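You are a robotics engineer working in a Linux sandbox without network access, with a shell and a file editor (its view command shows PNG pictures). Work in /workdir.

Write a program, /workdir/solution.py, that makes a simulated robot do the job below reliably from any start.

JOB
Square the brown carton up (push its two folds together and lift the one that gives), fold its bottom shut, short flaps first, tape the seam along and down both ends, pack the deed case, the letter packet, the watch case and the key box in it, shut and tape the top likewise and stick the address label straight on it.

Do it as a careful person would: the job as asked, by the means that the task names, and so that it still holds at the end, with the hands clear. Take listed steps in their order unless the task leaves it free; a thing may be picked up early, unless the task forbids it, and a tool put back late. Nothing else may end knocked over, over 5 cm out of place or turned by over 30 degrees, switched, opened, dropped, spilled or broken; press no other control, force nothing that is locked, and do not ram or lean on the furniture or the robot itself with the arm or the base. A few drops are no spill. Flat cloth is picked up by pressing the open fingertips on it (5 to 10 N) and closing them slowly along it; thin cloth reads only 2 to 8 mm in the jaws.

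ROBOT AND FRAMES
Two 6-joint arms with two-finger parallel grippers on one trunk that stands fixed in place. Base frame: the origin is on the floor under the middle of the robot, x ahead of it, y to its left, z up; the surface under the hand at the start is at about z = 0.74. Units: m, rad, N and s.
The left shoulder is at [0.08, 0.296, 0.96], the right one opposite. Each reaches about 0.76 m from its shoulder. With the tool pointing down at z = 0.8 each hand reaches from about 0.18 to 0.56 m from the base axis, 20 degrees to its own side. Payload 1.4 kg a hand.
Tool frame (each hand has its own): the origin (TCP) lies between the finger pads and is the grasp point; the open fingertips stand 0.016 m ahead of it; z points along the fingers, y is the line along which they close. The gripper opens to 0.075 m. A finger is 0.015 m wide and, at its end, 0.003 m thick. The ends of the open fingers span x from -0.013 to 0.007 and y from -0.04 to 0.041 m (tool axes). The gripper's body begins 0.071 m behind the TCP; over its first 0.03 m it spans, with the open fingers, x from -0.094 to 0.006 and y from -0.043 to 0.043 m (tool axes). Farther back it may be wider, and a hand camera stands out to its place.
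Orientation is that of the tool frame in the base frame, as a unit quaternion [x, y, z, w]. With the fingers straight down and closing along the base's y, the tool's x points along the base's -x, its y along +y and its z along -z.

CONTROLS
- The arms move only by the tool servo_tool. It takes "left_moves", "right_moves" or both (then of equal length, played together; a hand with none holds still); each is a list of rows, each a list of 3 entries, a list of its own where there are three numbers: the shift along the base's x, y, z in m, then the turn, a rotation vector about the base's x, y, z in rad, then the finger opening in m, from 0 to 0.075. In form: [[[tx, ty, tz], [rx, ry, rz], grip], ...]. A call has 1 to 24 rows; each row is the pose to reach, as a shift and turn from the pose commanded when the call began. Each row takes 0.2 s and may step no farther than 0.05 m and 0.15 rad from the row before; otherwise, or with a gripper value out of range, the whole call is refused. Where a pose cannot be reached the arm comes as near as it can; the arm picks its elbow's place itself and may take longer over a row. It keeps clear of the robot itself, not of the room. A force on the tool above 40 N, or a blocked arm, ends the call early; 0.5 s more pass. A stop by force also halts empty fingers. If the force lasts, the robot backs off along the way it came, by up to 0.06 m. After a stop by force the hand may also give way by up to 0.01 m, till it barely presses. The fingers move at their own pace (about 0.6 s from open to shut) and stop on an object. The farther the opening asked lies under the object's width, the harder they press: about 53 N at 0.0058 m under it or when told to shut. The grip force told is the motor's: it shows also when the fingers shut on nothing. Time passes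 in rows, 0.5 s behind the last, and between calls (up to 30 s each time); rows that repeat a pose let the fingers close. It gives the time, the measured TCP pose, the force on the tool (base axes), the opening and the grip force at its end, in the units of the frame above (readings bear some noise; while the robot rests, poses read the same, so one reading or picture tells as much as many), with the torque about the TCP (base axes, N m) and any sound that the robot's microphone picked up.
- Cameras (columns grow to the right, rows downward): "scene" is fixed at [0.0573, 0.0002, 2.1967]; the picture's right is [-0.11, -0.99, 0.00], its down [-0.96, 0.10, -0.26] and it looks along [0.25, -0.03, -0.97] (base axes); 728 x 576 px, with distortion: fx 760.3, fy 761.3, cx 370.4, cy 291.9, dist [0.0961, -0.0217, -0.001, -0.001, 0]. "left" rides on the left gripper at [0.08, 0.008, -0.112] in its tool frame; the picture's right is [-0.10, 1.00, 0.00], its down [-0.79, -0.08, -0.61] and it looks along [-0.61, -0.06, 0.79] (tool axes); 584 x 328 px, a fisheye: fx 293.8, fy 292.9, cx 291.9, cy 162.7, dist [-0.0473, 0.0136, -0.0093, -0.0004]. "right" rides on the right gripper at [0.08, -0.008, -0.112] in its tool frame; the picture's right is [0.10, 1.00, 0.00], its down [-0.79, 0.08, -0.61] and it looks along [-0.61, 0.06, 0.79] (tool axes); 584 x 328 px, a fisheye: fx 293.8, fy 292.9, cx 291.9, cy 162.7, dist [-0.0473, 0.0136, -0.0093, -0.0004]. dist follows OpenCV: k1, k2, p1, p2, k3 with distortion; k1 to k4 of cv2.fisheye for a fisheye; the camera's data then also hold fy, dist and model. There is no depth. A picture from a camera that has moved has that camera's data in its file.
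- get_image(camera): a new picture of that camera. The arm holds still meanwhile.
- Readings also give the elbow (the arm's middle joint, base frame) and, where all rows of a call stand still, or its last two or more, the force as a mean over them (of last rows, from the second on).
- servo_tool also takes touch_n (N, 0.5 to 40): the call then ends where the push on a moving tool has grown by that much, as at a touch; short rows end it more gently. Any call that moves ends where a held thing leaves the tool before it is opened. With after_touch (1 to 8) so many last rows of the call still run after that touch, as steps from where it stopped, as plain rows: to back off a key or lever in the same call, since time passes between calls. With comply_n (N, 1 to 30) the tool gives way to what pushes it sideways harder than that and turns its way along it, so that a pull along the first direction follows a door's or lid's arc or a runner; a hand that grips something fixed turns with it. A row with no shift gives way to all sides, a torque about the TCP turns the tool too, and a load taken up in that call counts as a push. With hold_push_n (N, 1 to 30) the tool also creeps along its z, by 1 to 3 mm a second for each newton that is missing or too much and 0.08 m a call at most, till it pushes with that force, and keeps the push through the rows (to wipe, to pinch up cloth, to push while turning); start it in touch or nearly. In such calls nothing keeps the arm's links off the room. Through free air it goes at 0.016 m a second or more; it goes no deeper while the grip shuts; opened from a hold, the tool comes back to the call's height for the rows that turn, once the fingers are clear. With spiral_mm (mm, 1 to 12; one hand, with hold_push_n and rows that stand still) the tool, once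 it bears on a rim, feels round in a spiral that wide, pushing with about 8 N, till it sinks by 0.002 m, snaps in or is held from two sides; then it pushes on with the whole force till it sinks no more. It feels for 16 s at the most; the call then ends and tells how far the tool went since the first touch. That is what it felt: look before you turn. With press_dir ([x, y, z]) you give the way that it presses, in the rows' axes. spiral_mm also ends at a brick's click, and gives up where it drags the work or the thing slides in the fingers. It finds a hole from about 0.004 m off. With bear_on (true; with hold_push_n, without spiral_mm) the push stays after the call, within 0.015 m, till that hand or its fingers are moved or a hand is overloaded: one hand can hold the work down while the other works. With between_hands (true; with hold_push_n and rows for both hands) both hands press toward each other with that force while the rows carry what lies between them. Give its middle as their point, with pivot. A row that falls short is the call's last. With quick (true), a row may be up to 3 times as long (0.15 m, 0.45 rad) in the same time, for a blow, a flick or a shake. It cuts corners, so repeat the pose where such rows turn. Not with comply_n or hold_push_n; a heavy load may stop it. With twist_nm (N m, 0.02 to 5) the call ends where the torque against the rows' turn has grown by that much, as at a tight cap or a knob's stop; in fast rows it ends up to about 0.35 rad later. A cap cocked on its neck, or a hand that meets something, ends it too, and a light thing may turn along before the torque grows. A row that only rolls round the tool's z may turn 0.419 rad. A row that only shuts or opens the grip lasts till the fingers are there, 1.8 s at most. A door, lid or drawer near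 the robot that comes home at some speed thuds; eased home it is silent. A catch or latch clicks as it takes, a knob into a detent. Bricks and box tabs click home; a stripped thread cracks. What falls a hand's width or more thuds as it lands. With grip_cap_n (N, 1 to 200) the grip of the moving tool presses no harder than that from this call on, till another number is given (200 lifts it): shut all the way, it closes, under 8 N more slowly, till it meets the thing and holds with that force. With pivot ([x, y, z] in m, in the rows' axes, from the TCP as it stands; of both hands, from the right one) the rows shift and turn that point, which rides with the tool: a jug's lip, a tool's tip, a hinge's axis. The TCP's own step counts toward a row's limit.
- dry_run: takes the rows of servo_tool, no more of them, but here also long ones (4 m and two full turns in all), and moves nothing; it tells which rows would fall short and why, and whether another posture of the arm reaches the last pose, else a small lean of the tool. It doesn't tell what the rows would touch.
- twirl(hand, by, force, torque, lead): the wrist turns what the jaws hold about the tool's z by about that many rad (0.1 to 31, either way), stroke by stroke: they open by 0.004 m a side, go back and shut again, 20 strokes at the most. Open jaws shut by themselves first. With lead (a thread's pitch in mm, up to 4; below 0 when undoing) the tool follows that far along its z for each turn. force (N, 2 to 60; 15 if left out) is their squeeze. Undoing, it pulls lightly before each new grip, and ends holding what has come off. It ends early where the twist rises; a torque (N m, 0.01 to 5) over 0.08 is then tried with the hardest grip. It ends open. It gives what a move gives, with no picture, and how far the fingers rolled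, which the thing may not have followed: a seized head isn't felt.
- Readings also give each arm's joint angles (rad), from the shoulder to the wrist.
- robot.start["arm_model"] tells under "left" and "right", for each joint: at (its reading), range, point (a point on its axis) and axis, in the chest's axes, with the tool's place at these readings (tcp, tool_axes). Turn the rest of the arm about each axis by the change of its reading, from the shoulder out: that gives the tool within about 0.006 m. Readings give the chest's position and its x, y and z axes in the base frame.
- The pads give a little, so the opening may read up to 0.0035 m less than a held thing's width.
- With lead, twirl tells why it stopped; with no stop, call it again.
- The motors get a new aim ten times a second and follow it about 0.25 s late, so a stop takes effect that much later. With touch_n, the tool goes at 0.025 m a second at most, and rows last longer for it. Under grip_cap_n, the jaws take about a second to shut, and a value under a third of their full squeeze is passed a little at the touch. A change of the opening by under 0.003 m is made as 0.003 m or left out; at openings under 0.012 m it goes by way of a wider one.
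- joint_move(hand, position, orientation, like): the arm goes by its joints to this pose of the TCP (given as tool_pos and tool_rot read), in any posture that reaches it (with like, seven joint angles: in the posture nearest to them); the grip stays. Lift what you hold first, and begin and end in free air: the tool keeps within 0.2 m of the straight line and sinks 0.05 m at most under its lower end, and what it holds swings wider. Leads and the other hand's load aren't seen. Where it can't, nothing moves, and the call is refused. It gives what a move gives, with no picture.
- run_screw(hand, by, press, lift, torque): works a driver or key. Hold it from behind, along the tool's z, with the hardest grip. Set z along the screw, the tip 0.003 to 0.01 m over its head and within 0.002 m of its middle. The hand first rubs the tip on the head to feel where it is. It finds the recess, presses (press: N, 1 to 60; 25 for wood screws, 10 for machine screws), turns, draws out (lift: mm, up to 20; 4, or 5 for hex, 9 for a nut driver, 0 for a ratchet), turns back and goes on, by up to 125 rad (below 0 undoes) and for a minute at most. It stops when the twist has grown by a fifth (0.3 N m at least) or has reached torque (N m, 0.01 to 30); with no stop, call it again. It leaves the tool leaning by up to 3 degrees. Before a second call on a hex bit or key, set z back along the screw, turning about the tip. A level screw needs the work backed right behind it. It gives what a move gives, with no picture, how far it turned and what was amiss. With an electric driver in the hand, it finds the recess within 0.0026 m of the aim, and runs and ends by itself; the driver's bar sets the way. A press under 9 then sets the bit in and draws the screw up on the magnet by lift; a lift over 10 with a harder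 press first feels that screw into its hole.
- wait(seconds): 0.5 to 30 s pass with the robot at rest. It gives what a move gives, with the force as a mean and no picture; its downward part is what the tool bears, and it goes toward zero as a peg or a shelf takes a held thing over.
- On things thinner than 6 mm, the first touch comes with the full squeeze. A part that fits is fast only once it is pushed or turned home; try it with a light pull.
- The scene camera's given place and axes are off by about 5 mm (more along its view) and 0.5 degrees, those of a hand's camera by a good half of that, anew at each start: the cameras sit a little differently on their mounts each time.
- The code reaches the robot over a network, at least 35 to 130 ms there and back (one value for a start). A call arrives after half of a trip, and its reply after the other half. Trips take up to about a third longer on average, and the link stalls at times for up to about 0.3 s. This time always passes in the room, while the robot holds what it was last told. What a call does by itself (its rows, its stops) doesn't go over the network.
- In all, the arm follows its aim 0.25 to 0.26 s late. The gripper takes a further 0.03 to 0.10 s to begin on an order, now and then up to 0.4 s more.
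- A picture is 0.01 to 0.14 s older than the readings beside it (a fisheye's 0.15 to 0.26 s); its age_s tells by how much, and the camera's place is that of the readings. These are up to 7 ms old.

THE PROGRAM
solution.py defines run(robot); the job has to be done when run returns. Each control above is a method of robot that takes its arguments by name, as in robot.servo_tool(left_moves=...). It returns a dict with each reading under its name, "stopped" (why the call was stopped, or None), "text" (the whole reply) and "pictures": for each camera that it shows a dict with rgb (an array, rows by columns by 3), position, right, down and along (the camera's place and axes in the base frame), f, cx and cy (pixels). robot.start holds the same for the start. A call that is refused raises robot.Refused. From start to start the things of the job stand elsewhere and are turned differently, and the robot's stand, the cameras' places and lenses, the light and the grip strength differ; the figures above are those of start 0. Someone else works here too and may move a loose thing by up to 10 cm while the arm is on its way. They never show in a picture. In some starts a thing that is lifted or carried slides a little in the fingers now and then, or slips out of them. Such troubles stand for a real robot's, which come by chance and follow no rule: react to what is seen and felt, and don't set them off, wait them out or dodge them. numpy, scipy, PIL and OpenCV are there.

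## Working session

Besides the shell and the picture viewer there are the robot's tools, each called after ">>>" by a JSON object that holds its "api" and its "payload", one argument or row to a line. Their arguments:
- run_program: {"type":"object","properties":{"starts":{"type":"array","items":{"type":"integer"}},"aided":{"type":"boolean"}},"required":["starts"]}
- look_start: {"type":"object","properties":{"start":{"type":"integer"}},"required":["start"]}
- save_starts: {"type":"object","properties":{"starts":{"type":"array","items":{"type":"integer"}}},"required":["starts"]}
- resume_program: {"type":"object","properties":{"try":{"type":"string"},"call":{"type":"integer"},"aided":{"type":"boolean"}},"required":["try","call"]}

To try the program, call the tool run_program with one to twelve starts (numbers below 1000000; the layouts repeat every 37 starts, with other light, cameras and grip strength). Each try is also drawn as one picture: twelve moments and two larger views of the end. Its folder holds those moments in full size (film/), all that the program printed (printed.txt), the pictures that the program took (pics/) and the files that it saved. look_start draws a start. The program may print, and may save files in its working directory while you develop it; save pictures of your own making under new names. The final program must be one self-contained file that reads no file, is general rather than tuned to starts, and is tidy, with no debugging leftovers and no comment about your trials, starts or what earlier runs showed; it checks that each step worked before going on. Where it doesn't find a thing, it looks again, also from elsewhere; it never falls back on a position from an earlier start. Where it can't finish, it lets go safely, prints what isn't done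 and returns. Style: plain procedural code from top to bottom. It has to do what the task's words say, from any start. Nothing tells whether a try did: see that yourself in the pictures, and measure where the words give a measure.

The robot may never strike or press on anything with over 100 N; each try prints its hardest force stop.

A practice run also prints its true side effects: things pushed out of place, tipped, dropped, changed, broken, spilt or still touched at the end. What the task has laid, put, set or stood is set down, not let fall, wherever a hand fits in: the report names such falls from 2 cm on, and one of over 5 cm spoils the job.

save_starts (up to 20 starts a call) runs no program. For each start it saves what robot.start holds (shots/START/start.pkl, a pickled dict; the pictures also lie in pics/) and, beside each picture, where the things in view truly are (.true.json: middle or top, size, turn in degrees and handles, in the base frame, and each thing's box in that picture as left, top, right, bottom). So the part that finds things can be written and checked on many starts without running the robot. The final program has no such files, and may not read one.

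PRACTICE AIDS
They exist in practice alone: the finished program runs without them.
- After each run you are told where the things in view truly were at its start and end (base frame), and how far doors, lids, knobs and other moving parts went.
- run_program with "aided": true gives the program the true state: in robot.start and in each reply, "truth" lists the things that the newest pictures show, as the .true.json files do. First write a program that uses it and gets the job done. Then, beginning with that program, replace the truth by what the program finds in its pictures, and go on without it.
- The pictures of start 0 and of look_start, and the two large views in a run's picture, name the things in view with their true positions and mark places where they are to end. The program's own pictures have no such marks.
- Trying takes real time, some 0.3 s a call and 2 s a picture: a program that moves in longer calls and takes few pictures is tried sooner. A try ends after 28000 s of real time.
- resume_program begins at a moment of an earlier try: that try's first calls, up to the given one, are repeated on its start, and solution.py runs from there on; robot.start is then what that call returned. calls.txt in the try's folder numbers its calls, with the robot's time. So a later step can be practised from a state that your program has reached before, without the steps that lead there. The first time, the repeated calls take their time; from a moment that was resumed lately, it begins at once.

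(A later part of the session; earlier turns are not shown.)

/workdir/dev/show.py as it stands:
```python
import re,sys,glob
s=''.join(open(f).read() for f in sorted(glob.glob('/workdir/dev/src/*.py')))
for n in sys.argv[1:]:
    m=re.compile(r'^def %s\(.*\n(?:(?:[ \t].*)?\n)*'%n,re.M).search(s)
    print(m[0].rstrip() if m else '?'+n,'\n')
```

>>> {"api": "run_program", "payload": {
  "starts": [233,240,241,242,243,244,245,246,247,248,249]
}}

```text
start 233: the program ran to its end; ended at 1166 s after 662 calls; force stops 0; side effects: none; picture: runs/177_start233/film.png
truly, at the start (base frame, m): brown carton middle [0.374, 0.173, 0.742], turned -84.0 degrees; deed case middle [0.646, -0.389, 0.758], turned 168.0 degrees; brown carton inside top [0.33, 0.168, 0.823], turned -84.0 degrees; letter packet middle [0.379, 0.392, 0.752], turned 106.0 degrees; watch case middle [0.39, 0.554, 0.756], turned -64.0 degrees; key box middle [0.496, 0.358, 0.753], turned -74.0 degrees; address label middle [0.597, 0.359, 0.815], turned -109.0 degrees; brown carton back bottom flap middle [0.3, 0.004, 0.751], turned to 0.0 degrees (shut 90.0, open 0.0); brown carton back wall middle [0.391, 0.014, 0.751], turned to 178.0 degrees (shut 90.0, open 0.0); brown carton left bottom flap middle [0.283, 0.204, 0.748], turned to 0.0 degrees (shut 90.0, open 0.0); brown carton left wall middle [0.37, 0.213, 0.748], turned to 2.0 degrees (shut 90.0, open 0.0); brown carton front bottom flap middle [0.284, 0.163, 0.742], turned to 0.0 degrees (shut 90.0, open 0.0); brown carton left top flap middle [0.457, 0.222, 0.748], turned to 0.0 degrees (shut 90.0, open 0.0); brown carton back top flap middle [0.482, 0.023, 0.751], turned to 0.0 degrees (shut 90.0, open 0.0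); brown carton front top flap middle [0.465, 0.182, 0.742], turned to 0.0 degrees (shut 90.0, open 0.0); label feeder middle [0.622, 0.35, 0.777], turned -109.0 degrees
truly, at the end (base frame, m): brown carton middle [0.486, 0.001, 0.792], turned -91.0 degrees; address label middle [0.433, -0.001, 0.845], turned 179.0 degrees
truly, parts that move: brown carton back bottom flap turns from 90 (shut) to 0 (open) degrees: 0 at the start, -2.8 to 90.3 on the way, 90 at the end; brown carton back wall turns from 90 (shut) to 0 (open) degrees: 178 at the start, 87.3 to 178 on the way, 91 at the end; brown carton left bottom flap turns from 90 (shut) to 0 (open) degrees: 0 at the start, -10.7 to 101.6 on the way, 89.7 at the end; brown carton left wall turns from 90 (shut) to 0 (open) degrees: 2 at the start, 2 to 92.7 on the way, 89 at the end; brown carton front bottom flap turns from 90 (shut) to 0 (open) degrees: 0 at the start, -0.5 to 90.3 on the way, 90 at the end; brown carton left top flap turns from 90 (shut) to 0 (open) degrees: 0 at the start, -1 to 172 on the way, 100.4 at the end; brown carton back top flap turns from 90 (shut) to 0 (open) degrees: 0 at the start, -0.1 to 90.4 on the way, 90.3 at the end; brown carton front top flap turns from 90 (shut) to 0 (open) degrees: 0 at the start, -2.1 to 90.3 on the way, 90.3 at the end
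At 106 s: trying again, because a thing has slipped out of the right hand.
At 328 s: trying again, because a thing has slipped out of the right hand.
At 592 s: trying again, because the deed case is not rightly between the fingers.
At 725 s: trying again, because a thing has slipped out of the left hand.
The carton is packed, taped and labelled.

start 240: the program ran to its end; ended at 1280 s after 718 calls; force stops 0; side effects: none; picture: runs/177_start240/film.png
truly, at the start (base frame, m): brown carton middle [0.525, 0.09, 0.742], turned -90.0 degrees; deed case middle [0.543, -0.485, 0.758], turned -86.0 degrees; brown carton inside top [0.48, 0.09, 0.823], turned -90.0 degrees; letter packet middle [0.491, 0.433, 0.752], turned 66.0 degrees; watch case middle [0.616, 0.445, 0.756], turned -100.0 degrees; key box middle [0.392, 0.331, 0.753], turned -172.0 degrees; address label middle [0.64, 0.33, 0.815], turned -90.0 degrees; brown carton left bottom flap middle [0.438, 0.13, 0.748], turned to 0.0 degrees (shut 90.0, open 0.0); brown carton back bottom flap middle [0.434, -0.07, 0.751], turned to 0.0 degrees (shut 90.0, open 0.0); brown carton front bottom flap middle [0.434, 0.09, 0.742], turned to 0.0 degrees (shut 90.0, open 0.0); brown carton left wall middle [0.525, 0.13, 0.748], turned to 2.0 degrees (shut 90.0, open 0.0); brown carton back wall middle [0.525, -0.07, 0.751], turned to 178.0 degrees (shut 90.0, open 0.0); label feeder middle [0.666, 0.33, 0.777], turned -90.0 degrees; brown carton left top flap middle [0.612, 0.13, 0.748], turned to 0.0 degrees (shut 90.0, open 0.0); brown carton front top flap middle [0.616, 0.09, 0.742], turned to 0.0 degrees (shut 90.0, open 0.0); brown carton back top flap middle [0.616, -0.07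, 0.751], turned to 0.0 degrees (shut 90.0, open 0.0)
truly, at the end (base frame, m): brown carton middle [0.506, 0.014, 0.792], turned -91.0 degrees; address label middle [0.456, 0.008, 0.845], turned 179.0 degrees
truly, parts that move: brown carton left bottom flap turns from 90 (shut) to 0 (open) degrees: 0 at the start, -10.5 to 97.8 on the way, 89.7 at the end; brown carton back bottom flap turns from 90 (shut) to 0 (open) degrees: 0 at the start, -2.9 to 90.3 on the way, 90 at the end; brown carton front bottom flap turns from 90 (shut) to 0 (open) degrees: 0 at the start, -1 to 90.3 on the way, 90 at the end; brown carton left wall turns from 90 (shut) to 0 (open) degrees: 2 at the start, 2 to 92.8 on the way, 87.6 at the end; brown carton back wall turns from 90 (shut) to 0 (open) degrees: 178 at the start, 87.2 to 178 on the way, 92.4 at the end; brown carton left top flap turns from 90 (shut) to 0 (open) degrees: 0 at the start, -1.2 to 172 on the way, 99.5 at the end; brown carton front top flap turns from 90 (shut) to 0 (open) degrees: 0 at the start, -5.4 to 90.3 on the way, 90.3 at the end; brown carton back top flap turns from 90 (shut) to 0 (open) degrees: 0 at the start, -1.4 to 90.3 on the way, 90.3 at the end
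At 289 s: trying again, because a thing has slipped out of the right hand.
At 308 s: trying again, because the gun has been moved.
At 373 s: trying again, because the gun is gone.
The carton is packed, taped and labelled.

start 241: the program ran to its end; ended at 1081 s after 619 calls; force stops 0; side effects: none; picture: runs/177_start241/film.png
truly, at the start (base frame, m): brown carton middle [0.45, 0.122, 0.742], turned -94.0 degrees; deed case middle [0.489, -0.445, 0.758], turned 113.0 degrees; brown carton inside top [0.405, 0.125, 0.823], turned -94.0 degrees; letter packet middle [0.308, 0.481, 0.752], turned 110.0 degrees; watch case middle [0.425, 0.538, 0.756], turned -101.0 degrees; key box middle [0.429, 0.348, 0.753], turned 77.0 degrees; address label middle [0.54, 0.38, 0.815], turned -90.0 degrees; brown carton back bottom flap middle [0.348, -0.031, 0.751], turned to 0.0 degrees (shut 90.0, open 0.0); brown carton front bottom flap middle [0.359, 0.128, 0.742], turned to 0.0 degrees (shut 90.0, open 0.0); brown carton back wall middle [0.439, -0.037, 0.751], turned to 178.0 degrees (shut 90.0, open 0.0); brown carton left bottom flap middle [0.365, 0.168, 0.748], turned to 0.0 degrees (shut 90.0, open 0.0); label feeder middle [0.566, 0.38, 0.777], turned -90.0 degrees; brown carton left wall middle [0.453, 0.162, 0.748], turned to 2.0 degrees (shut 90.0, open 0.0); brown carton back top flap middle [0.53, -0.043, 0.751], turned to 0.0 degrees (shut 90.0, open 0.0); brown carton front top flap middle [0.541, 0.116, 0.742], turned to 0.0 degrees (shut 90.0, open 0.0); brown carton left top flap middle [0.54, 0.157, 0.748], turned to 0.0 degrees (shut 90.0, open 0.0)
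truly, at the end (base frame, m): brown carton middle [0.492, 0.001, 0.792], turned -91.0 degrees; address label middle [0.441, 0.002, 0.845], turned 179.0 degrees
truly, parts that move: brown carton back bottom flap turns from 90 (shut) to 0 (open) degrees: 0 at the start, -3.1 to 90.3 on the way, 90 at the end; brown carton front bottom flap turns from 90 (shut) to 0 (open) degrees: 0 at the start, -0.4 to 90.3 on the way, 90 at the end; brown carton back wall turns from 90 (shut) to 0 (open) degrees: 178 at the start, 87.7 to 178 on the way, 91.2 at the end; brown carton left bottom flap turns from 90 (shut) to 0 (open) degrees: 0 at the start, -11.1 to 100.1 on the way, 89.7 at the end; brown carton left wall turns from 90 (shut) to 0 (open) degrees: 2 at the start, 2 to 92.3 on the way, 88.8 at the end; brown carton back top flap turns from 90 (shut) to 0 (open) degrees: 0 at the start, -0.8 to 90.4 on the way, 90.2 at the end; brown carton front top flap turns from 90 (shut) to 0 (open) degrees: 0 at the start, -4.1 to 90.3 on the way, 90.3 at the end; brown carton left top flap turns from 90 (shut) to 0 (open) degrees: 0 at the start, -1 to 172 on the way, 100 at the end
At 318 s: trying again, because a thing has slipped out of the right hand.
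The carton is packed, taped and labelled.

start 242: the program ran to its end; ended at 1055 s after 639 calls; force stops 0; side effects: none; picture: runs/177_start242/film.png
truly, at the start (base frame, m): brown carton middle [0.38, 0.051, 0.742], turned -73.0 degrees; deed case middle [0.393, -0.473, 0.758], turned 140.0 degrees; brown carton inside top [0.337, 0.039, 0.823], turned -73.0 degrees; letter packet middle [0.306, 0.37, 0.752], turned 0.0 degrees; watch case middle [0.467, 0.494, 0.756], turned 173.0 degrees; key box middle [0.289, 0.282, 0.753], turned -2.0 degrees; address label middle [0.566, 0.326, 0.815], turned -125.0 degrees; brown carton front bottom flap middle [0.292, 0.025, 0.742], turned to 0.0 degrees (shut 90.0, open 0.0); brown carton back bottom flap middle [0.338, -0.128, 0.751], turned to 0.0 degrees (shut 90.0, open 0.0); brown carton left bottom flap middle [0.285, 0.065, 0.748], turned to 0.0 degrees (shut 90.0, open 0.0); brown carton left wall middle [0.369, 0.09, 0.748], turned to 2.0 degrees (shut 90.0, open 0.0); brown carton back wall middle [0.426, -0.102, 0.751], turned to 178.0 degrees (shut 90.0, open 0.0); brown carton left top flap middle [0.452, 0.115, 0.748], turned to 0.0 degrees (shut 90.0, open 0.0); brown carton front top flap middle [0.468, 0.077, 0.742], turned to 0.0 degrees (shut 90.0, open 0.0); brown carton back top flap middle [0.513, -0.076, 0.751], turned to 0.0 degrees (shut 90.0, open 0.0); label feeder middle [0.588, 0.311, 0.777], turned -125.0 degrees
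truly, at the end (base frame, m): brown carton middle [0.486, 0.001, 0.792], turned -91.0 degrees; address label middle [0.442, -0.002, 0.845], turned 179.0 degrees
truly, parts that move: brown carton front bottom flap turns from 90 (shut) to 0 (open) degrees: 0 at the start, -0.5 to 90.3 on the way, 90 at the end; brown carton back bottom flap turns from 90 (shut) to 0 (open) degrees: 0 at the start, -2.5 to 90.3 on the way, 90 at the end; brown carton left bottom flap turns from 90 (shut) to 0 (open) degrees: 0 at the start, -11.3 to 95.7 on the way, 89.7 at the end; brown carton left wall turns from 90 (shut) to 0 (open) degrees: 2 at the start, 2 to 92.8 on the way, 88.2 at the end; brown carton back wall turns from 90 (shut) to 0 (open) degrees: 178 at the start, 87.2 to 178 on the way, 91.8 at the end; brown carton left top flap turns from 90 (shut) to 0 (open) degrees: 0 at the start, -0.9 to 172 on the way, 99.8 at the end; brown carton front top flap turns from 90 (shut) to 0 (open) degrees: 0 at the start, -2.7 to 90.3 on the way, 90.3 at the end; brown carton back top flap turns from 90 (shut) to 0 (open) degrees: 0 at the start, -0.9 to 90.3 on the way, 90.2 at the end
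At 87 s: trying again, because the deed case is not rightly between the fingers.
The carton is packed, taped and labelled.

start 243: the program ran to its end; ended at 1395 s after 877 calls; force stops 0; side effects: none; picture: runs/177_start243/film.png
truly, at the start (base frame, m): brown carton middle [0.475, 0.14, 0.742], turned -90.0 degrees; deed case middle [0.409, -0.421, 0.758], turned 107.0 degrees; brown carton inside top [0.43, 0.14, 0.823], turned -90.0 degrees; letter packet middle [0.392, 0.378, 0.752], turned -87.0 degrees; watch case middle [0.486, 0.521, 0.756], turned -169.0 degrees; key box middle [0.476, 0.309, 0.753], turned 27.0 degrees; address label middle [0.59, 0.38, 0.815], turned -90.0 degrees; brown carton back bottom flap middle [0.384, -0.02, 0.751], turned to 0.0 degrees (shut 90.0, open 0.0); brown carton left bottom flap middle [0.387, 0.18, 0.748], turned to 0.0 degrees (shut 90.0, open 0.0); brown carton front bottom flap middle [0.384, 0.14, 0.742], turned to 0.0 degrees (shut 90.0, open 0.0); brown carton back wall middle [0.475, -0.02, 0.751], turned to 178.0 degrees (shut 90.0, open 0.0); brown carton left wall middle [0.475, 0.18, 0.748], turned to 2.0 degrees (shut 90.0, open 0.0); brown carton back top flap middle [0.566, -0.02, 0.751], turned to 0.0 degrees (shut 90.0, open 0.0); brown carton left top flap middle [0.562, 0.18, 0.748], turned to 0.0 degrees (shut 90.0, open 0.0); brown carton front top flap middle [0.566, 0.14, 0.742], turned to 0.0 degrees (shut 90.0, open 0.0); red tape gun middle [0.504, -0.248, 0.769], turned 5.0 degrees
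truly, at the end (base frame, m): brown carton middle [0.324, -0.003, 0.792], turned 88.0 degrees; key box middle [0.441, 0.007, 0.796], turned -92.0 degrees; address label middle [0.59, 0.38, 0.815], turned -90.0 degrees
truly, parts that move: brown carton back bottom flap turns from 90 (shut) to 0 (open) degrees: 0 at the start, -2.9 to 90.3 on the way, 90 at the end; brown carton left bottom flap turns from 90 (shut) to 0 (open) degrees: 0 at the start, -10.8 to 99.2 on the way, 89.7 at the end; brown carton front bottom flap turns from 90 (shut) to 0 (open) degrees: 0 at the start, -0.5 to 90.3 on the way, 90 at the end; brown carton back wall turns from 90 (shut) to 0 (open) degrees: 178 at the start, 87.7 to 178 on the way, 92.4 at the end; brown carton left wall turns from 90 (shut) to 0 (open) degrees: 2 at the start, 2 to 92.3 on the way, 87.6 at the end; brown carton back top flap turns from 90 (shut) to 0 (open) degrees: 0 at the start, -1.5 to 90.3 on the way, 52.9 at the end; brown carton left top flap turns from 90 (shut) to 0 (open) degrees: 0 at the start, -0.9 to 172 on the way, 100 at the end; brown carton front top flap turns from 90 (shut) to 0 (open) degrees: 0 at the start, -6 to 90.3 on the way, 53.3 at the end
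At 115 s: trying again, because a thing has slipped out of the right hand.
At 315 s: trying again, because a thing has slipped out of the right hand.
At 327 s: trying again, because there is no free way for the arm.
At 340 s: trying again, because there is no free way for the arm.
At 353 s: trying again, because there is no free way for the arm.
At 362 s: trying again, because there is no free way for the arm.
At 694 s: trying again, because a thing has slipped out of the right hand.
At 841 s: trying again, because a thing has slipped out of the left hand.
At 1018 s: trying again, because a thing has slipped out of the right hand.
At 1051 s: trying again, because the gun is gone.
At 1117 s: trying again, because the gun is gone.
At 1183 s: trying again, because the gun is gone.
At 1249 s: trying again, because the gun is gone.
At 1315 s: trying again, because the gun is gone.
Stopped because the gun is gone. Not done: tape the top, stick the label on, put the tape gun back.

start 244: the program ran to its end; ended at 1099 s after 639 calls; force stops 0; side effects: none; picture: runs/177_start244/film.png
truly, at the start (base frame, m): brown carton middle [0.352, 0.22, 0.742], turned -75.0 degrees; deed case middle [0.419, -0.409, 0.758], turned -120.0 degrees; brown carton inside top [0.309, 0.209, 0.823], turned -75.0 degrees; letter packet middle [0.258, 0.456, 0.752], turned -100.0 degrees; watch case middle [0.403, 0.448, 0.756], turned 68.0 degrees; key box middle [0.563, 0.284, 0.753], turned 96.0 degrees; address label middle [0.506, 0.457, 0.815], turned -98.0 degrees; brown carton back bottom flap middle [0.306, 0.042, 0.751], turned to 0.0 degrees (shut 90.0, open 0.0); brown carton back wall middle [0.394, 0.066, 0.751], turned to 178.0 degrees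 (shut 90.0, open 0.0); brown carton left wall middle [0.341, 0.259, 0.748], turned to 2.0 degrees (shut 90.0, open 0.0); brown carton left top flap middle [0.425, 0.282, 0.748], turned to 0.0 degrees (shut 90.0, open 0.0); brown carton left bottom flap middle [0.257, 0.236, 0.748], turned to 0.0 degrees (shut 90.0, open 0.0); brown carton front bottom flap middle [0.264, 0.196, 0.742], turned to 0.0 degrees (shut 90.0, open 0.0); brown carton front top flap middle [0.44, 0.245, 0.742], turned to 0.0 degrees (shut 90.0, open 0.0); label feeder middle [0.532, 0.453, 0.777], turned -98.0 degrees; brown carton back top flap middle [0.483, 0.091, 0.751], turned to 0.0 degrees (shut 90.0, open 0.0)
truly, at the end (base frame, m): brown carton middle [0.482, 0.064, 0.792], turned -91.0 degrees; address label middle [0.431, 0.063, 0.845], turned 179.0 degrees
truly, parts that move: brown carton back bottom flap turns from 90 (shut) to 0 (open) degrees: 0 at the start, -3.2 to 90.4 on the way, 90 at the end; brown carton back wall turns from 90 (shut) to 0 (open) degrees: 178 at the start, 87.5 to 178 on the way, 92.2 at the end; brown carton left wall turns from 90 (shut) to 0 (open) degrees: 2 at the start, 2 to 92.5 on the way, 87.8 at the end; brown carton left top flap turns from 90 (shut) to 0 (open) degrees: 0 at the start, -1 to 172 on the way, 100 at the end; brown carton left bottom flap turns from 90 (shut) to 0 (open) degrees: 0 at the start, -11.2 to 96.4 on the way, 89.7 at the end; brown carton front bottom flap turns from 90 (shut) to 0 (open) degrees: 0 at the start, -0.5 to 90.3 on the way, 90 at the end; brown carton front top flap turns from 90 (shut) to 0 (open) degrees: 0 at the start, -5.6 to 90.3 on the way, 90.2 at the end; brown carton back top flap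 turns from 90 (shut) to 0 (open) degrees: 0 at the start, -0.5 to 90.3 on the way, 90.2 at the end
At 626 s: trying again, because the watch case is not rightly between the fingers.
The carton is packed, taped and labelled.

start 245: the program ran to its end; ended at 1215 s after 708 calls; force stops 0; side effects: none; picture: runs/177_start245/film.png
truly, at the start (base frame, m): deed case middle [0.626, -0.471, 0.758], turned -47.0 degrees; brown carton inside top [0.523, 0.144, 0.823], turned -121.0 degrees; letter packet middle [0.43, 0.447, 0.752], turned 48.0 degrees; watch case middle [0.549, 0.527, 0.756], turned -94.0 degrees; key box middle [0.585, 0.343, 0.753], turned 161.0 degrees; address label middle [0.71, 0.369, 0.815], turned -75.0 degrees; brown carton right bottom flap middle [0.382, -0.004, 0.745], turned to -0.0 degrees (shut 90.0, open 0.0); brown carton back bottom flap middle [0.4, 0.032, 0.751], turned to 0.0 degrees (shut 90.0, open 0.0); brown carton back wall middle [0.478, -0.015, 0.751], turned to 178.0 degrees (shut 90.0, open 0.0); brown carton back top flap middle [0.556, -0.063, 0.751], turned to 0.0 degrees (shut 90.0, open 0.0); brown carton front bottom flap middle [0.483, 0.169, 0.742], turned to 0.0 degrees (shut 90.0, open 0.0); brown carton left bottom flap middle [0.507, 0.201, 0.748], turned to 0.0 degrees (shut 90.0, open 0.0); brown carton left wall middle [0.582, 0.155, 0.748], turned to 2.0 degrees (shut 90.0, open 0.0); brown carton front top flap middle [0.639, 0.073, 0.742], turned to 0.0 degrees (shut 90.0, open 0.0)
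truly, at the end (base frame, m): brown carton middle [0.507, 0.004, 0.792], turned -90.0 degrees; address label middle [0.457, -0.004, 0.845], turned 180.0 degrees
truly, parts that move: brown carton right bottom flap turns from 90 (shut) to 0 (open) degrees: -0 at the start, -0.1 to 172 on the way, 89.7 at the end; brown carton back bottom flap turns from 90 (shut) to 0 (open) degrees: 0 at the start, -2.7 to 90.3 on the way, 90 at the end; brown carton back wall turns from 90 (shut) to 0 (open) degrees: 178 at the start, 87.7 to 178 on the way, 91.6 at the end; brown carton back top flap turns from 90 (shut) to 0 (open) degrees: 0 at the start, -1.6 to 90.3 on the way, 90.2 at the end; brown carton front bottom flap turns from 90 (shut) to 0 (open) degrees: 0 at the start, -0.5 to 90.3 on the way, 90 at the end; brown carton left bottom flap turns from 90 (shut) to 0 (open) degrees: 0 at the start, -10.5 to 95.4 on the way, 89.7 at the end; brown carton left wall turns from 90 (shut) to 0 (open) degrees: 2 at the start, 2 to 92.3 on the way, 88.3 at the end; brown carton front top flap turns from 90 (shut) to 0 (open) degrees: 0 at the start, -3.5 to 90.3 on the way, 90.3 at the end
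At 387 s: trying again, because a thing has slipped out of the right hand.
At 776 s: trying again, because a thing has slipped out of the left hand.
The carton is packed, taped and labelled.

start 246: the program ran to its end; ended at 1068 s after 592 calls; force stops 0; side effects: none; picture: runs/177_start246/film.png
truly, at the start (base frame, m): deed case middle [0.454, -0.451, 0.758], turned 127.0 degrees; brown carton inside top [0.44, 0.207, 0.823], turned -104.0 degrees; letter packet middle [0.363, 0.404, 0.752], turned -144.0 degrees; watch case middle [0.483, 0.403, 0.756], turned -161.0 degrees; key box middle [0.668, 0.125, 0.753], turned -179.0 degrees; address label middle [0.674, 0.346, 0.815], turned -69.0 degrees; brown carton left bottom flap middle [0.408, 0.256, 0.748], turned to 0.0 degrees (shut 90.0, open 0.0); brown carton front bottom flap middle [0.395, 0.218, 0.742], turned to 0.0 degrees (shut 90.0, open 0.0); brown carton left wall middle [0.493, 0.235, 0.748], turned to 2.0 degrees (shut 90.0, open 0.0); red tape gun middle [0.534, -0.254, 0.769], turned -16.0 degrees; brown carton back bottom flap middle [0.356, 0.063, 0.751], turned to 0.0 degrees (shut 90.0, open 0.0); brown carton right bottom flap middle [0.35, 0.023, 0.745], turned to -0.0 degrees (shut 90.0, open 0.0); brown carton back wall middle [0.445, 0.041, 0.751], turned to 178.0 degrees (shut 90.0, open 0.0); brown carton left top flap middle [0.578, 0.214, 0.748], turned to 0.0 degrees (shut 90.0, open 0.0); brown carton front top flap middle [0.572, 0.174, 0.742], turned to 0.0 degrees (shut 90.0, open 0.0); brown carton right wall middle [0.435, 0.002, 0.745], turned to 2.0 degrees (shut 90.0, open 0.0)
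truly, at the end (base frame, m): brown carton middle [0.488, 0.006, 0.792], turned -90.0 degrees; address label middle [0.446, 0.003, 0.845], turned -178.0 degrees
truly, parts that move: brown carton left bottom flap turns from 90 (shut) to 0 (open) degrees: 0 at the start, -11 to 96.7 on the way, 90 at the end; brown carton front bottom flap turns from 90 (shut) to 0 (open) degrees: 0 at the start, -0.4 to 90.3 on the way, 90.3 at the end; brown carton left wall turns from 90 (shut) to 0 (open) degrees: 2 at the start, 2 to 92.3 on the way, 88.1 at the end; brown carton back bottom flap turns from 90 (shut) to 0 (open) degrees: 0 at the start, -2.9 to 90.3 on the way, 90 at the end; brown carton right bottom flap turns from 90 (shut) to 0 (open) degrees: -0 at the start, -0.1 to 172 on the way, 89.7 at the end; brown carton back wall turns from 90 (shut) to 0 (open) degrees: 178 at the start, 87.7 to 178 on the way, 91.9 at the end; brown carton left top flap turns from 90 (shut) to 0 (open) degrees: 0 at the start, -0.9 to 172 on the way, 100 at the end; brown carton front top flap turns from 90 (shut) to 0 (open) degrees: 0 at the start, -6.1 to 90.3 on the way, 90.3 at the end
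The carton is packed, taped and labelled.

start 247: the program ran to its end; ended at 1365 s after 793 calls; force stops 0; side effects: none; picture: runs/177_start247/film.png
truly, at the start (base frame, m): brown carton middle [0.491, 0.038, 0.742], turned -88.0 degrees; deed case middle [0.61, -0.494, 0.758], turned 108.0 degrees; brown carton inside top [0.446, 0.036, 0.823], turned -88.0 degrees; letter packet middle [0.445, 0.342, 0.752], turned 67.0 degrees; watch case middle [0.652, 0.45, 0.756], turned 148.0 degrees; key box middle [0.713, -0.055, 0.753], turned -74.0 degrees; address label middle [0.656, 0.273, 0.815], turned -100.0 degrees; brown carton left bottom flap middle [0.402, 0.075, 0.748], turned to 0.0 degrees (shut 90.0, open 0.0); brown carton back bottom flap middle [0.405, -0.125, 0.751], turned to 0.0 degrees (shut 90.0, open 0.0); brown carton front bottom flap middle [0.399, 0.035, 0.742], turned to 0.0 degrees (shut 90.0, open 0.0); brown carton left wall middle [0.489, 0.078, 0.748], turned to 2.0 degrees (shut 90.0, open 0.0); brown carton back wall middle [0.496, -0.122, 0.751], turned to 178.0 degrees (shut 90.0, open 0.0); brown carton left top flap middle [0.577, 0.081, 0.748], turned to 0.0 degrees (shut 90.0, open 0.0); brown carton front top flap middle [0.582, 0.041, 0.742], turned to 0.0 degrees (shut 90.0, open 0.0); label feeder middle [0.681, 0.268, 0.777], turned -100.0 degrees; brown carton back top flap middle [0.587, -0.119, 0.751], turned to 0.0 degrees (shut 90.0, open 0.0)
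truly, at the end (base frame, m): brown carton middle [0.497, 0.001, 0.792], turned -91.0 degrees; address label middle [0.454, -0.005, 0.845], turned -178.0 degrees
truly, parts that move: brown carton left bottom flap turns from 90 (shut) to 0 (open) degrees: 0 at the start, -10.6 to 96 on the way, 89.7 at the end; brown carton back bottom flap turns from 90 (shut) to 0 (open) degrees: 0 at the start, -2.9 to 90.3 on the way, 90 at the end; brown carton front bottom flap turns from 90 (shut) to 0 (open) degrees: 0 at the start, -0.5 to 90.3 on the way, 90 at the end; brown carton left wall turns from 90 (shut) to 0 (open) degrees: 2 at the start, 2 to 92.3 on the way, 87.6 at the end; brown carton back wall turns from 90 (shut) to 0 (open) degrees: 178 at the start, 87.7 to 178 on the way, 92.4 at the end; brown carton left top flap turns from 90 (shut) to 0 (open) degrees: 0 at the start, -0.9 to 172 on the way, 99.7 at the end; brown carton front top flap turns from 90 (shut) to 0 (open) degrees: 0 at the start, -1.3 to 90.3 on the way, 90.3 at the end; brown carton back top flap turns from 90 (shut) to 0 (open) degrees: 0 at the start, -0.9 to 90.3 on the way, 90.3 at the end
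At 391 s: trying again, because a thing has slipped out of the right hand.
At 483 s: trying again, because a thing has slipped out of the right hand.
The carton is packed, taped and labelled.

start 248: the program ran to its end; ended at 1133 s after 625 calls; force stops 0; side effects: none; picture: runs/177_start248/film.png
truly, at the start (base frame, m): brown carton middle [0.422, 0.031, 0.742], turned -93.0 degrees; deed case middle [0.414, -0.559, 0.758], turned 124.0 degrees; brown carton inside top [0.378, 0.033, 0.823], turned -93.0 degrees; letter packet middle [0.23, 0.196, 0.752], turned 82.0 degrees; watch case middle [0.288, 0.43, 0.756], turned 153.0 degrees; key box middle [0.381, 0.237, 0.753], turned -42.0 degrees; address label middle [0.523, 0.262, 0.815], turned -64.0 degrees; brown carton back bottom flap middle [0.322, -0.124, 0.751], turned to 0.0 degrees (shut 90.0, open 0.0); brown carton back wall middle [0.413, -0.129, 0.751], turned to 178.0 degrees (shut 90.0, open 0.0); brown carton front bottom flap middle [0.331, 0.036, 0.742], turned to 0.0 degrees (shut 90.0, open 0.0); brown carton left bottom flap middle [0.337, 0.076, 0.748], turned to 0.0 degrees (shut 90.0, open 0.0); brown carton left wall middle [0.424, 0.071, 0.748], turned to 2.0 degrees (shut 90.0, open 0.0); brown carton back top flap middle [0.505, -0.134, 0.751], turned to 0.0 degrees (shut 90.0, open 0.0); label feeder middle [0.547, 0.274, 0.777], turned -64.0 degrees; red tape gun middle [0.404, -0.329, 0.769], turned 21.0 degrees; brown carton front top flap middle [0.513, 0.026, 0.742], turned to 0.0 degrees (shut 90.0, open 0.0)
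truly, at the end (base frame, m): brown carton middle [0.49, -0.06, 0.792], turned -90.0 degrees; address label middle [0.441, -0.065, 0.845], turned -176.0 degrees; red tape gun middle [0.399, -0.332, 0.769], turned 21.0 degrees
truly, parts that move: brown carton back bottom flap turns from 90 (shut) to 0 (open) degrees: 0 at the start, -3.2 to 90.3 on the way, 90 at the end; brown carton back wall turns from 90 (shut) to 0 (open) degrees: 178 at the start, 87.7 to 178 on the way, 91.6 at the end; brown carton front bottom flap turns from 90 (shut) to 0 (open) degrees: 0 at the start, -0.4 to 90.3 on the way, 90 at the end; brown carton left bottom flap turns from 90 (shut) to 0 (open) degrees: 0 at the start, -11.4 to 97.5 on the way, 90 at the end; brown carton left wall turns from 90 (shut) to 0 (open) degrees: 2 at the start, 2 to 92.3 on the way, 88.4 at the end; brown carton back top flap turns from 90 (shut) to 0 (open) degrees: 0 at the start, -1.2 to 90.3 on the way, 90.2 at the end; brown carton front top flap turns from 90 (shut) to 0 (open) degrees: 0 at the start, -2.7 to 90.3 on the way, 90.2 at the end; brown carton left top flap turns from 90 (shut) to 0 (open) degrees: 0 at the start, -0.9 to 100.5 on the way, 100.4 at the end
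The carton is packed, taped and labelled.

start 249: the program ran to its end; ended at 1194 s after 666 calls; force stops 0; side effects: none; picture: runs/177_start249/film.png
truly, at the start (base frame, m): deed case middle [0.532, -0.335, 0.758], turned 15.0 degrees; brown carton inside top [0.473, 0.299, 0.823], turned -110.0 degrees; letter packet middle [0.444, 0.555, 0.752], turned 65.0 degrees; watch case middle [0.62, 0.568, 0.756], turned -136.0 degrees; key box middle [0.368, 0.365, 0.753], turned 71.0 degrees; address label middle [0.732, 0.403, 0.815], turned -79.0 degrees; brown carton right bottom flap middle [0.365, 0.125, 0.745], turned to -0.0 degrees (shut 90.0, open 0.0); brown carton front bottom flap middle [0.429, 0.315, 0.742], turned to 0.0 degrees (shut 90.0, open 0.0); brown carton left bottom flap middle [0.446, 0.351, 0.748], turned to 0.0 degrees (shut 90.0, open 0.0); brown carton back bottom flap middle [0.375, 0.165, 0.751], turned to 0.0 degrees (shut 90.0, open 0.0); brown carton back wall middle [0.461, 0.134, 0.751], turned to 178.0 degrees (shut 90.0, open 0.0); brown carton left wall middle [0.529, 0.322, 0.748], turned to 2.0 degrees (shut 90.0, open 0.0); brown carton back top flap middle [0.547, 0.103, 0.751], turned to 0.0 degrees (shut 90.0, open 0.0); brown carton left top flap middle [0.611, 0.292, 0.748], turned to 0.0 degrees (shut 90.0, open 0.0); brown carton front top flap middle [0.601, 0.253, 0.742], turned to 0.0 degrees (shut 90.0, open 0.0); red tape gun middle [0.601, -0.186, 0.769], turned 9.0 degrees
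truly, at the end (base frame, m): brown carton middle [0.504, 0.007, 0.792], turned -91.0 degrees; address label middle [0.458, 0.009, 0.845], turned 178.0 degrees
truly, parts that move: brown carton right bottom flap turns from 90 (shut) to 0 (open) degrees: -0 at the start, -0 to 172 on the way, 89.7 at the end; brown carton front bottom flap turns from 90 (shut) to 0 (open) degrees: 0 at the start, -1.3 to 90.3 on the way, 90 at the end; brown carton left bottom flap turns from 90 (shut) to 0 (open) degrees: 0 at the start, -11.1 to 96.6 on the way, 89.7 at the end; brown carton back bottom flap turns from 90 (shut) to 0 (open) degrees: 0 at the start, -2.8 to 90.3 on the way, 90 at the end; brown carton back wall turns from 90 (shut) to 0 (open) degrees: 178 at the start, 87.7 to 178 on the way, 91.5 at the end; brown carton left wall turns from 90 (shut) to 0 (open) degrees: 2 at the start, 2 to 92.3 on the way, 88.5 at the end; brown carton back top flap turns from 90 (shut) to 0 (open) degrees: 0 at the start, -1.1 to 90.3 on the way, 90.3 at the end; brown carton left top flap turns from 90 (shut) to 0 (open) degrees: 0 at the start, -0.9 to 172 on the way, 100.1 at the end
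At 596 s: trying again, because the deed case is not rightly between the fingers.
The carton is packed, taped and labelled.
```

```bash
cd /workdir && ls runs/177_start243 runs/177_start243/film; python3 dev/at.py 177_start243 990 1120 4 0.6; python3 dev/show.py find_gun
```

```text
runs/177_start243:
calls.txt
film
film.png
pics
printed.txt
solution.py

runs/177_start243/film:
00_0s.png
01_577s.png
02_753s.png
03_861s.png
04_1028s.png
05_1090s.png
06_1156s.png
07_1222s.png
08_1287s.png
09_1324s.png
10_1354s.png
11_1395s.png
246 246
649_scene 995 | 652_right 1000 | 656_right 1008 | 668_scene 1028 | 670_scene 1030 | 673_right 1035 | 676_right 1037 | 679_right 1041 | 683_right 1050 | 685_right 1051 | 686_scene 1051 | 692_scene 1060 | 694_scene 1061 | 697_right 1067 | 701_right 1076 | 703_right 1077 | 704_scene 1077 | 709_scene 1090 | 711_scene 1091 | 714_right 1097 | 717_right 1100 | 720_right 1104 | 723_right 1107 | 727_right 1116 | 729_right 1117 | 730_scene 1118 | def find_gun(view):
    found = gun_outlines(view)
    if not found or min(len(rays) for _, rays in found[0]) <= 15:
        return False
    (outlines, hub, grip, hidden), fits = found, []
    for lie in LIES if hidden else {"flat", STATE["gun's lie"]}:
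        bodies = [as_it_lies(body, lie) for body in (ROLL, HANDLE)]
        starts = []
        for aside in (0, -0.02, 0.02)[:1 + 2 * hidden]:
            middle = bodies[0].mean(0) + aside * Y
            turn = np.arctan2(*(hub - grip)[1::-1]) - np.arctan2(*(middle - bodies[1].mean(0))[1::-1])
            starts.append(np.r_[(hub - yawed(turn) @ middle)[:2], turn])
        spot, share = fit_on_table(outlines, bodies, starts, (0.02, 0.02, 0.2))
        doubt = (lie != STATE["gun's lie"]) * (0.12 if view["camera"] in HANDS else 0.05)
        fits.append((share - hidden * bare_share(view, bodies[0], spot) - doubt, lie, spot))
    share, lie, spot = max(fits)
    STATE["fit"] = share
    if share < (0.45 if hidden else 0.4):
        return False
    STATE["gun's lie"] = lie
    note_gun(spot)
    return True 
```

View /workdir/runs/177_start243/film.png

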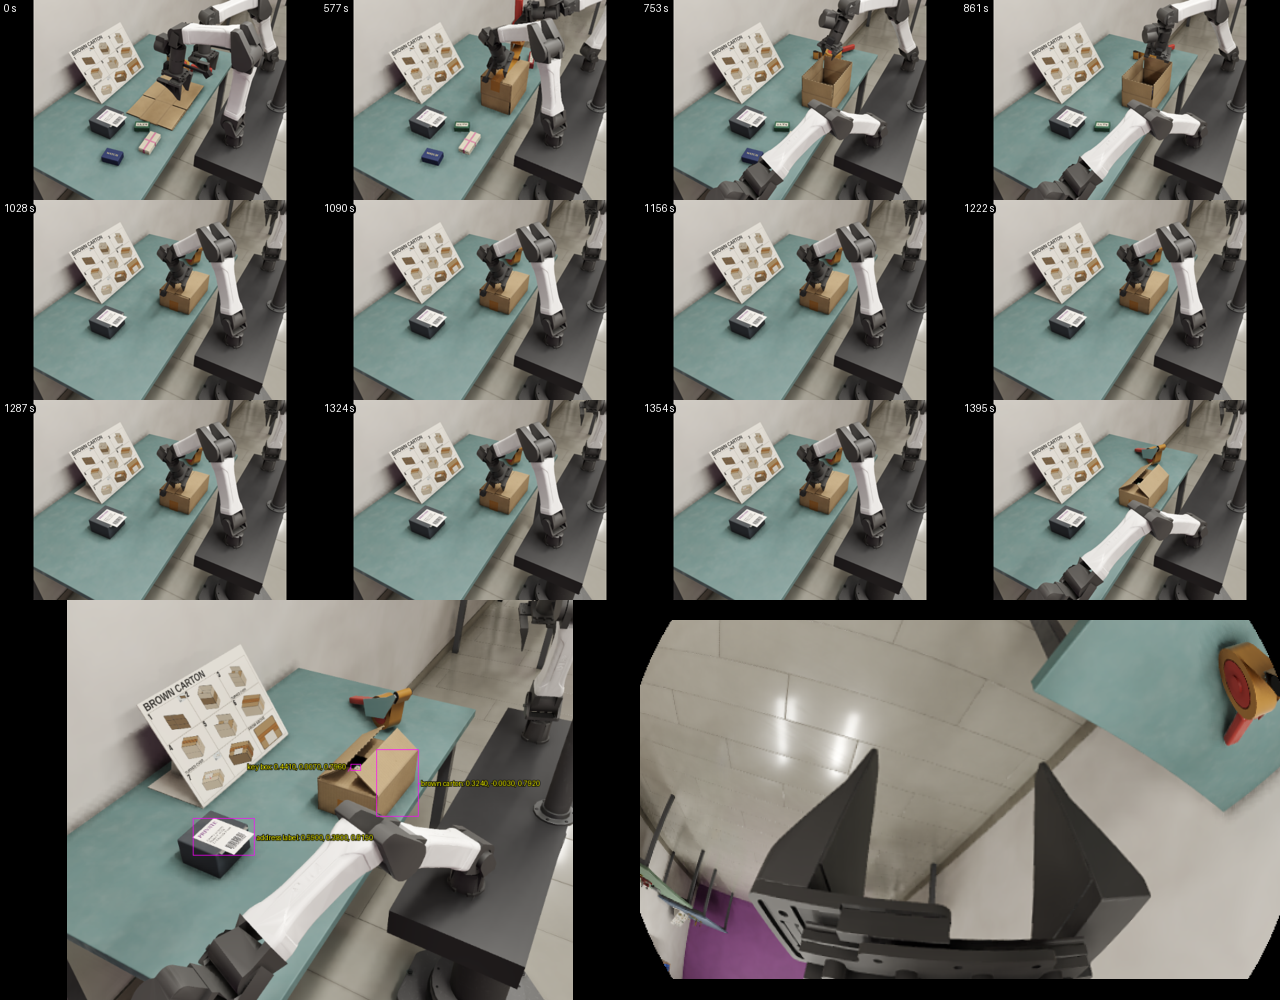

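View /workdir/v/a.png

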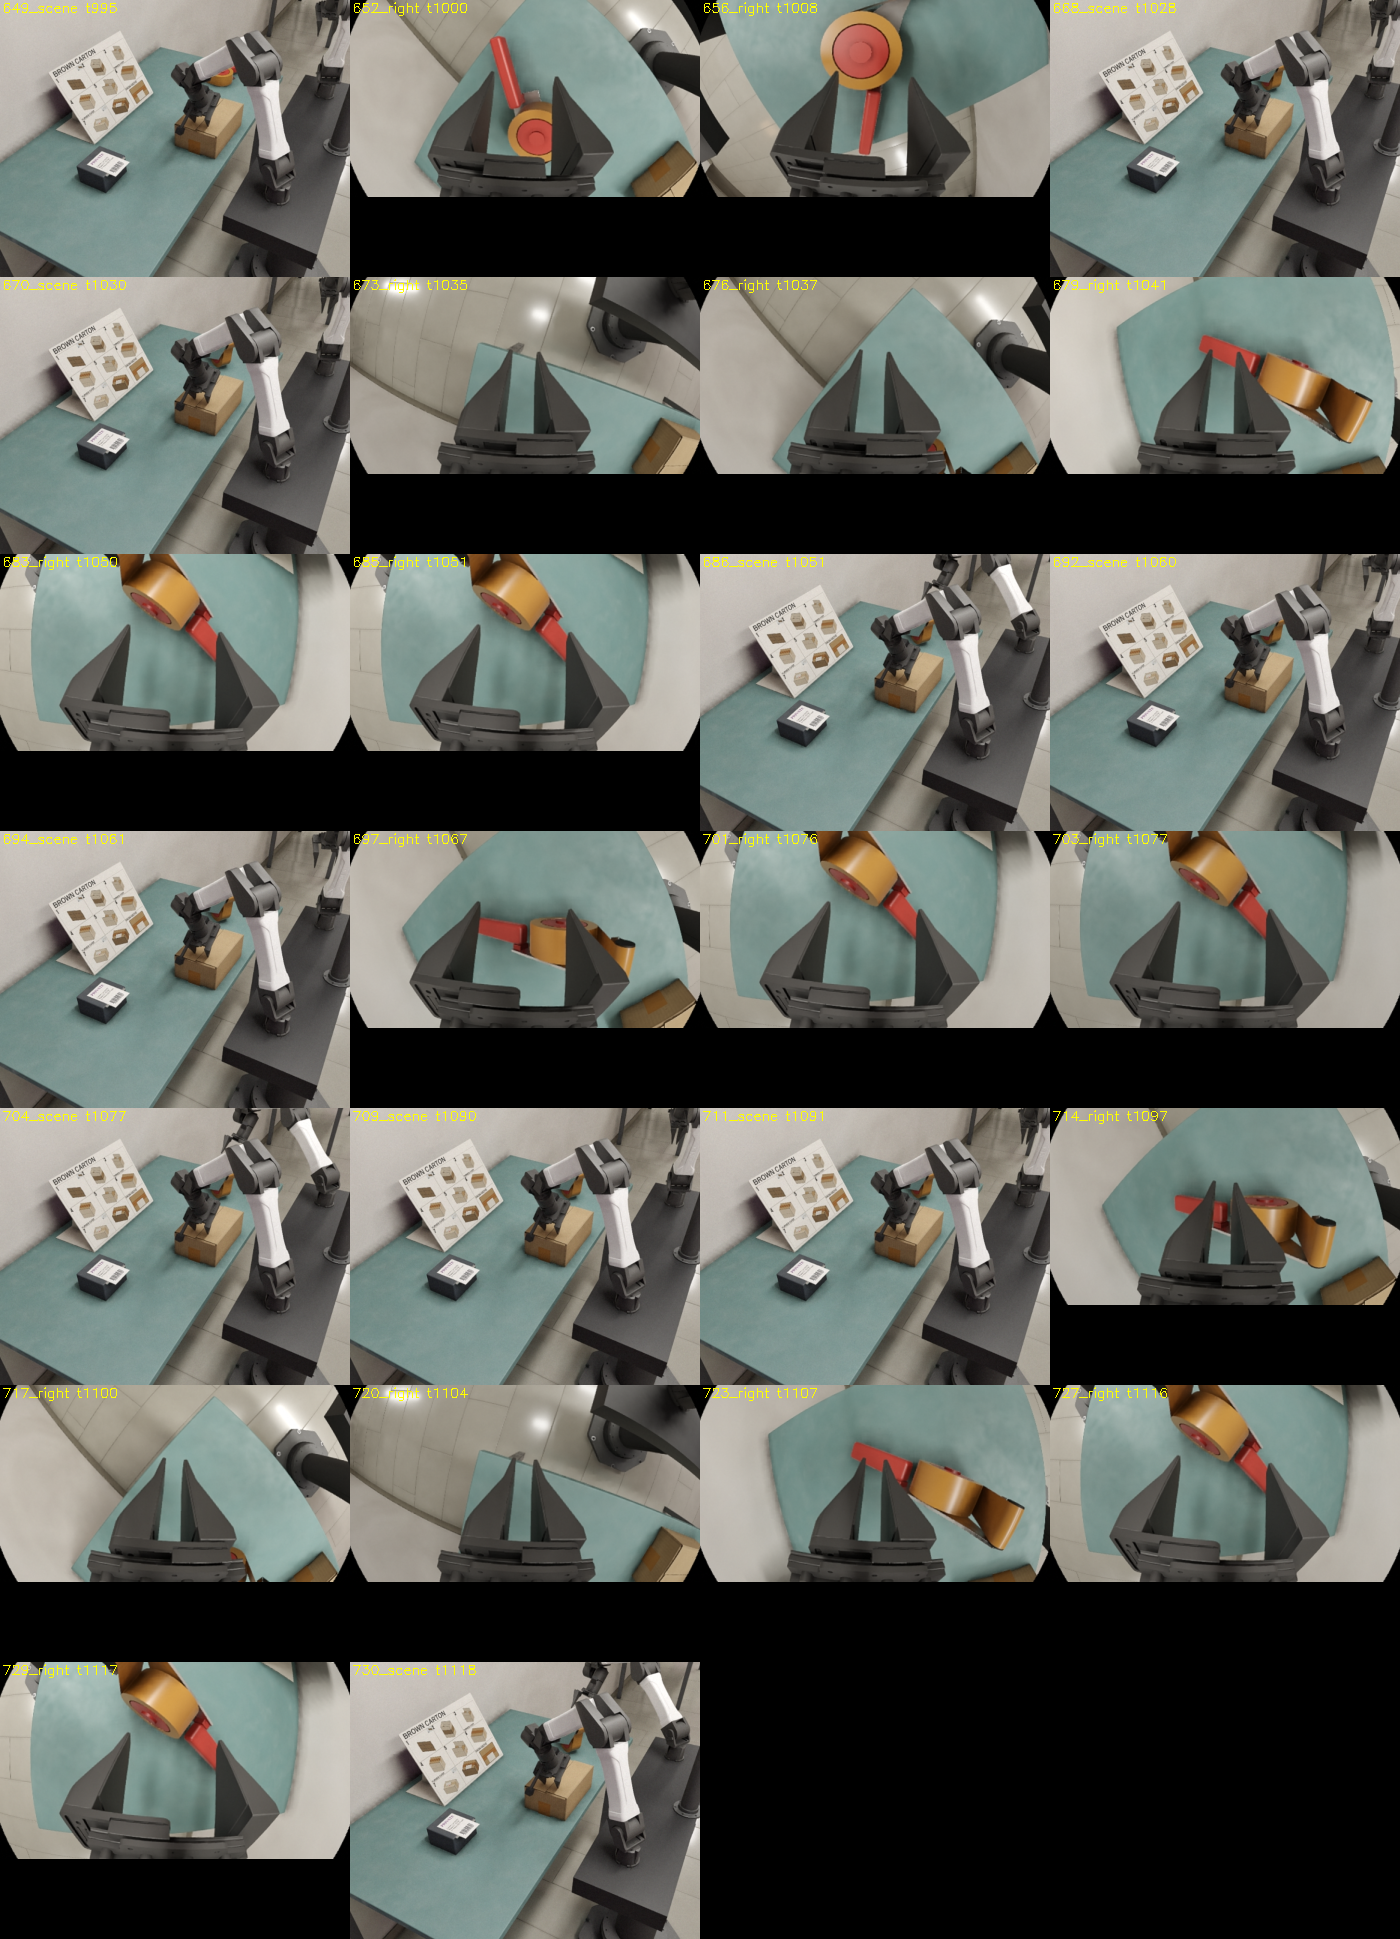

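```bash
cd /workdir && grep -n "LIES\|the gun is gone\|def .*gun" solution.py; python3 dev/show.py gun_outlines as_it_lies note_gun; grep -n -A8 "^LIES" solution.py; grep -n -B1 -A4 "^ROLL\|^HANDLE" solution.py
```

```text
719:LIES = {"flat": (0, 0, 0.029), "upturned": (np.pi, 0.08, 0.022), "on its belly": (np.pi / 2, 0.11, 0.023),
880:    roll, rise, height = LIES[lie or STATE["gun's lie"]]
884:def note_gun(spot):
888:def gun_outlines(view):
908:def find_gun(view):
913:    for lie in LIES if hidden else {"flat", STATE["gun's lie"]}:
1516:def gun_grip(flipped, slant, along):
1526:def on_gun(place, axes, grip, push=(0, 0, 0)):
1530:def at_gun(spot, grip, above=0.0):
1534:def carry_gun(grip):
1544:def gun_poses(spot, grip):
1550:def take_gun(grip):
1567:def leave_gun(spot, away):
1578:def put_gun(spot):
1662:def gun_room(spot, grip, ignore=("gun",)):
1666:def lay_gun_down():
1683:def swing_gun(end):
1702:def nudge_gun(grips):
1708:        rocking = abs(np.sin(LIES[STATE["gun's lie"]][0]) * (end - start) @ yawed(start[2]) @ X)
1746:def right_gun():
1764:def lean_gun():
1766:    side = np.sign(LIES[STATE["gun's lie"]][0])
1785:def shift_gun(end):
1795:def gun_off(spot, other):
1800:def move_gun(end, free=HANDS):
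2294:def gun_stand(movable):
2313:def gun_areas(spot):
2318:def in_guns_way(name, spot):
2338:def return_gun():
def gun_outlines(view):
    """The outlines of the tape gun's roll and handle in a view, with the middles of its hub and its handle, and
    whether most of the hub is hidden, as it is unless the gun lies flat."""
    red, tape = grown(mask_of(view, "red"), -1), mask_of(view, "tape")
    hubs = [blob for blob in blobs(view, red, TABLE + 0.055, join=1)
            if tape[grown(blob[2], 7) & ~grown(blob[2], 4)].mean() > 0.25]
    hidden = all(area < 0.0016 for area, _, _ in hubs)
    for _, points, _ in hubs + hidden * blobs(view, grown(tape, -1), TABLE + 0.08):
        hub = points.mean(0)
        beside = near(view, view["rays"], hub, 0.21) & ~near(view, view["rays"], hub, 0.04)
        for _, grip, patch in blobs(view, red & beside, TABLE + 0.045, join=3, overhang=0.2):
            if 0.08 < np.linalg.norm(hub - grip.mean(0)) < 0.17:
                roll = grown(tape, -1) & near(view, view["rays"], hub - 0.022 * Z, 0.07)
                redness, blueness, light = cv2.split(view["colour"])
                behind = (redness < 0.45) & (blueness > -0.25) & (light > -0.7)
                return [(view, outline(view, grown(roll, 1), behind, 0.38, -blueness)),
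                        (view, outline(view, grown(patch, 1), behind, 0.58, redness))], hub, grip.mean(0), hidden
    return None 

def as_it_lies(points, lie=None):
    """Points of the gun when it rests in a given way, or else as it was last seen to."""
    roll, rise, height = LIES[lie or STATE["gun's lie"]]
    return (points - [-0.05, -0.017, 0.029]) @ (rot(-rise * Y) @ rot(roll * X)).T + [-0.05, -0.017, height] 

def note_gun(spot):
    note("gun", spot, *map(as_it_lies, (ROLL, HANDLE, standing([0.07, 0.05, 0.058]) + [0.12, -0.037, 0]))) 

719:LIES = {"flat": (0, 0, 0.029), "upturned": (np.pi, 0.08, 0.022), "on its belly": (np.pi / 2, 0.11, 0.023),
720-        "on its back": (-np.pi / 2, 0.3, 0.054), "rolled back": (-np.pi / 2, 0.52, 0.035)}
721-
722-
723-def box_round(body, spot):
724-    return placed((body.max(0) + body.min(0)) / 2, spot), yawed(spot[2]), np.ptp(body, axis=0) / 2
725-
726-
727-def note(name, spot, *bodies):
713-LABEL = np.array([0.114, 0.076])
714:ROLL = np.array([(0.033 + 0.055 * np.cos(a), 0.007 + 0.055 * np.sin(a), z)
715-                 for a in np.arange(20) * np.pi / 10 for z in (0.008, 0.057)])
716:HANDLE = standing([0.128, 0.022, 0.03]) + [-0.088, -0.017, 0.014]
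717-# How the tape gun can rest: its roll about the handle, the rise of its nose, and the height of the handle's root.
718-# It rolls back where the handle hangs over the table's edge.
719-LIES = {"flat": (0, 0, 0.029), "upturned": (np.pi, 0.08, 0.022), "on its belly": (np.pi / 2, 0.11, 0.023),
720-        "on its back": (-np.pi / 2, 0.3, 0.054), "rolled back": (-np.pi / 2, 0.52, 0.035)}
--
1508-
1509:ROLLER = np.array([0.142, -0.049, 0.027])
1510-RING = np.array([(0.033 + 0.034 * np.cos(a), 0.009 + 0.034 * np.sin(a), 0.057) for a in np.arange(36) * np.pi / 18])
1511-GUN_BALLS = np.array([(x, -0.017, 0.029, 0.019) for x in (-0.14, -0.11, -0.08)]
1512-                     + [(0.033 + 0.03 * np.cos(a), 0.007 + 0.03 * np.sin(a), 0.031, 0.03) for a in np.arange(6) * 1.047]
1513-                     + [(0.095, -0.03, 0.031, 0.028), (0.128, -0.036, 0.031, 0.028)])
```

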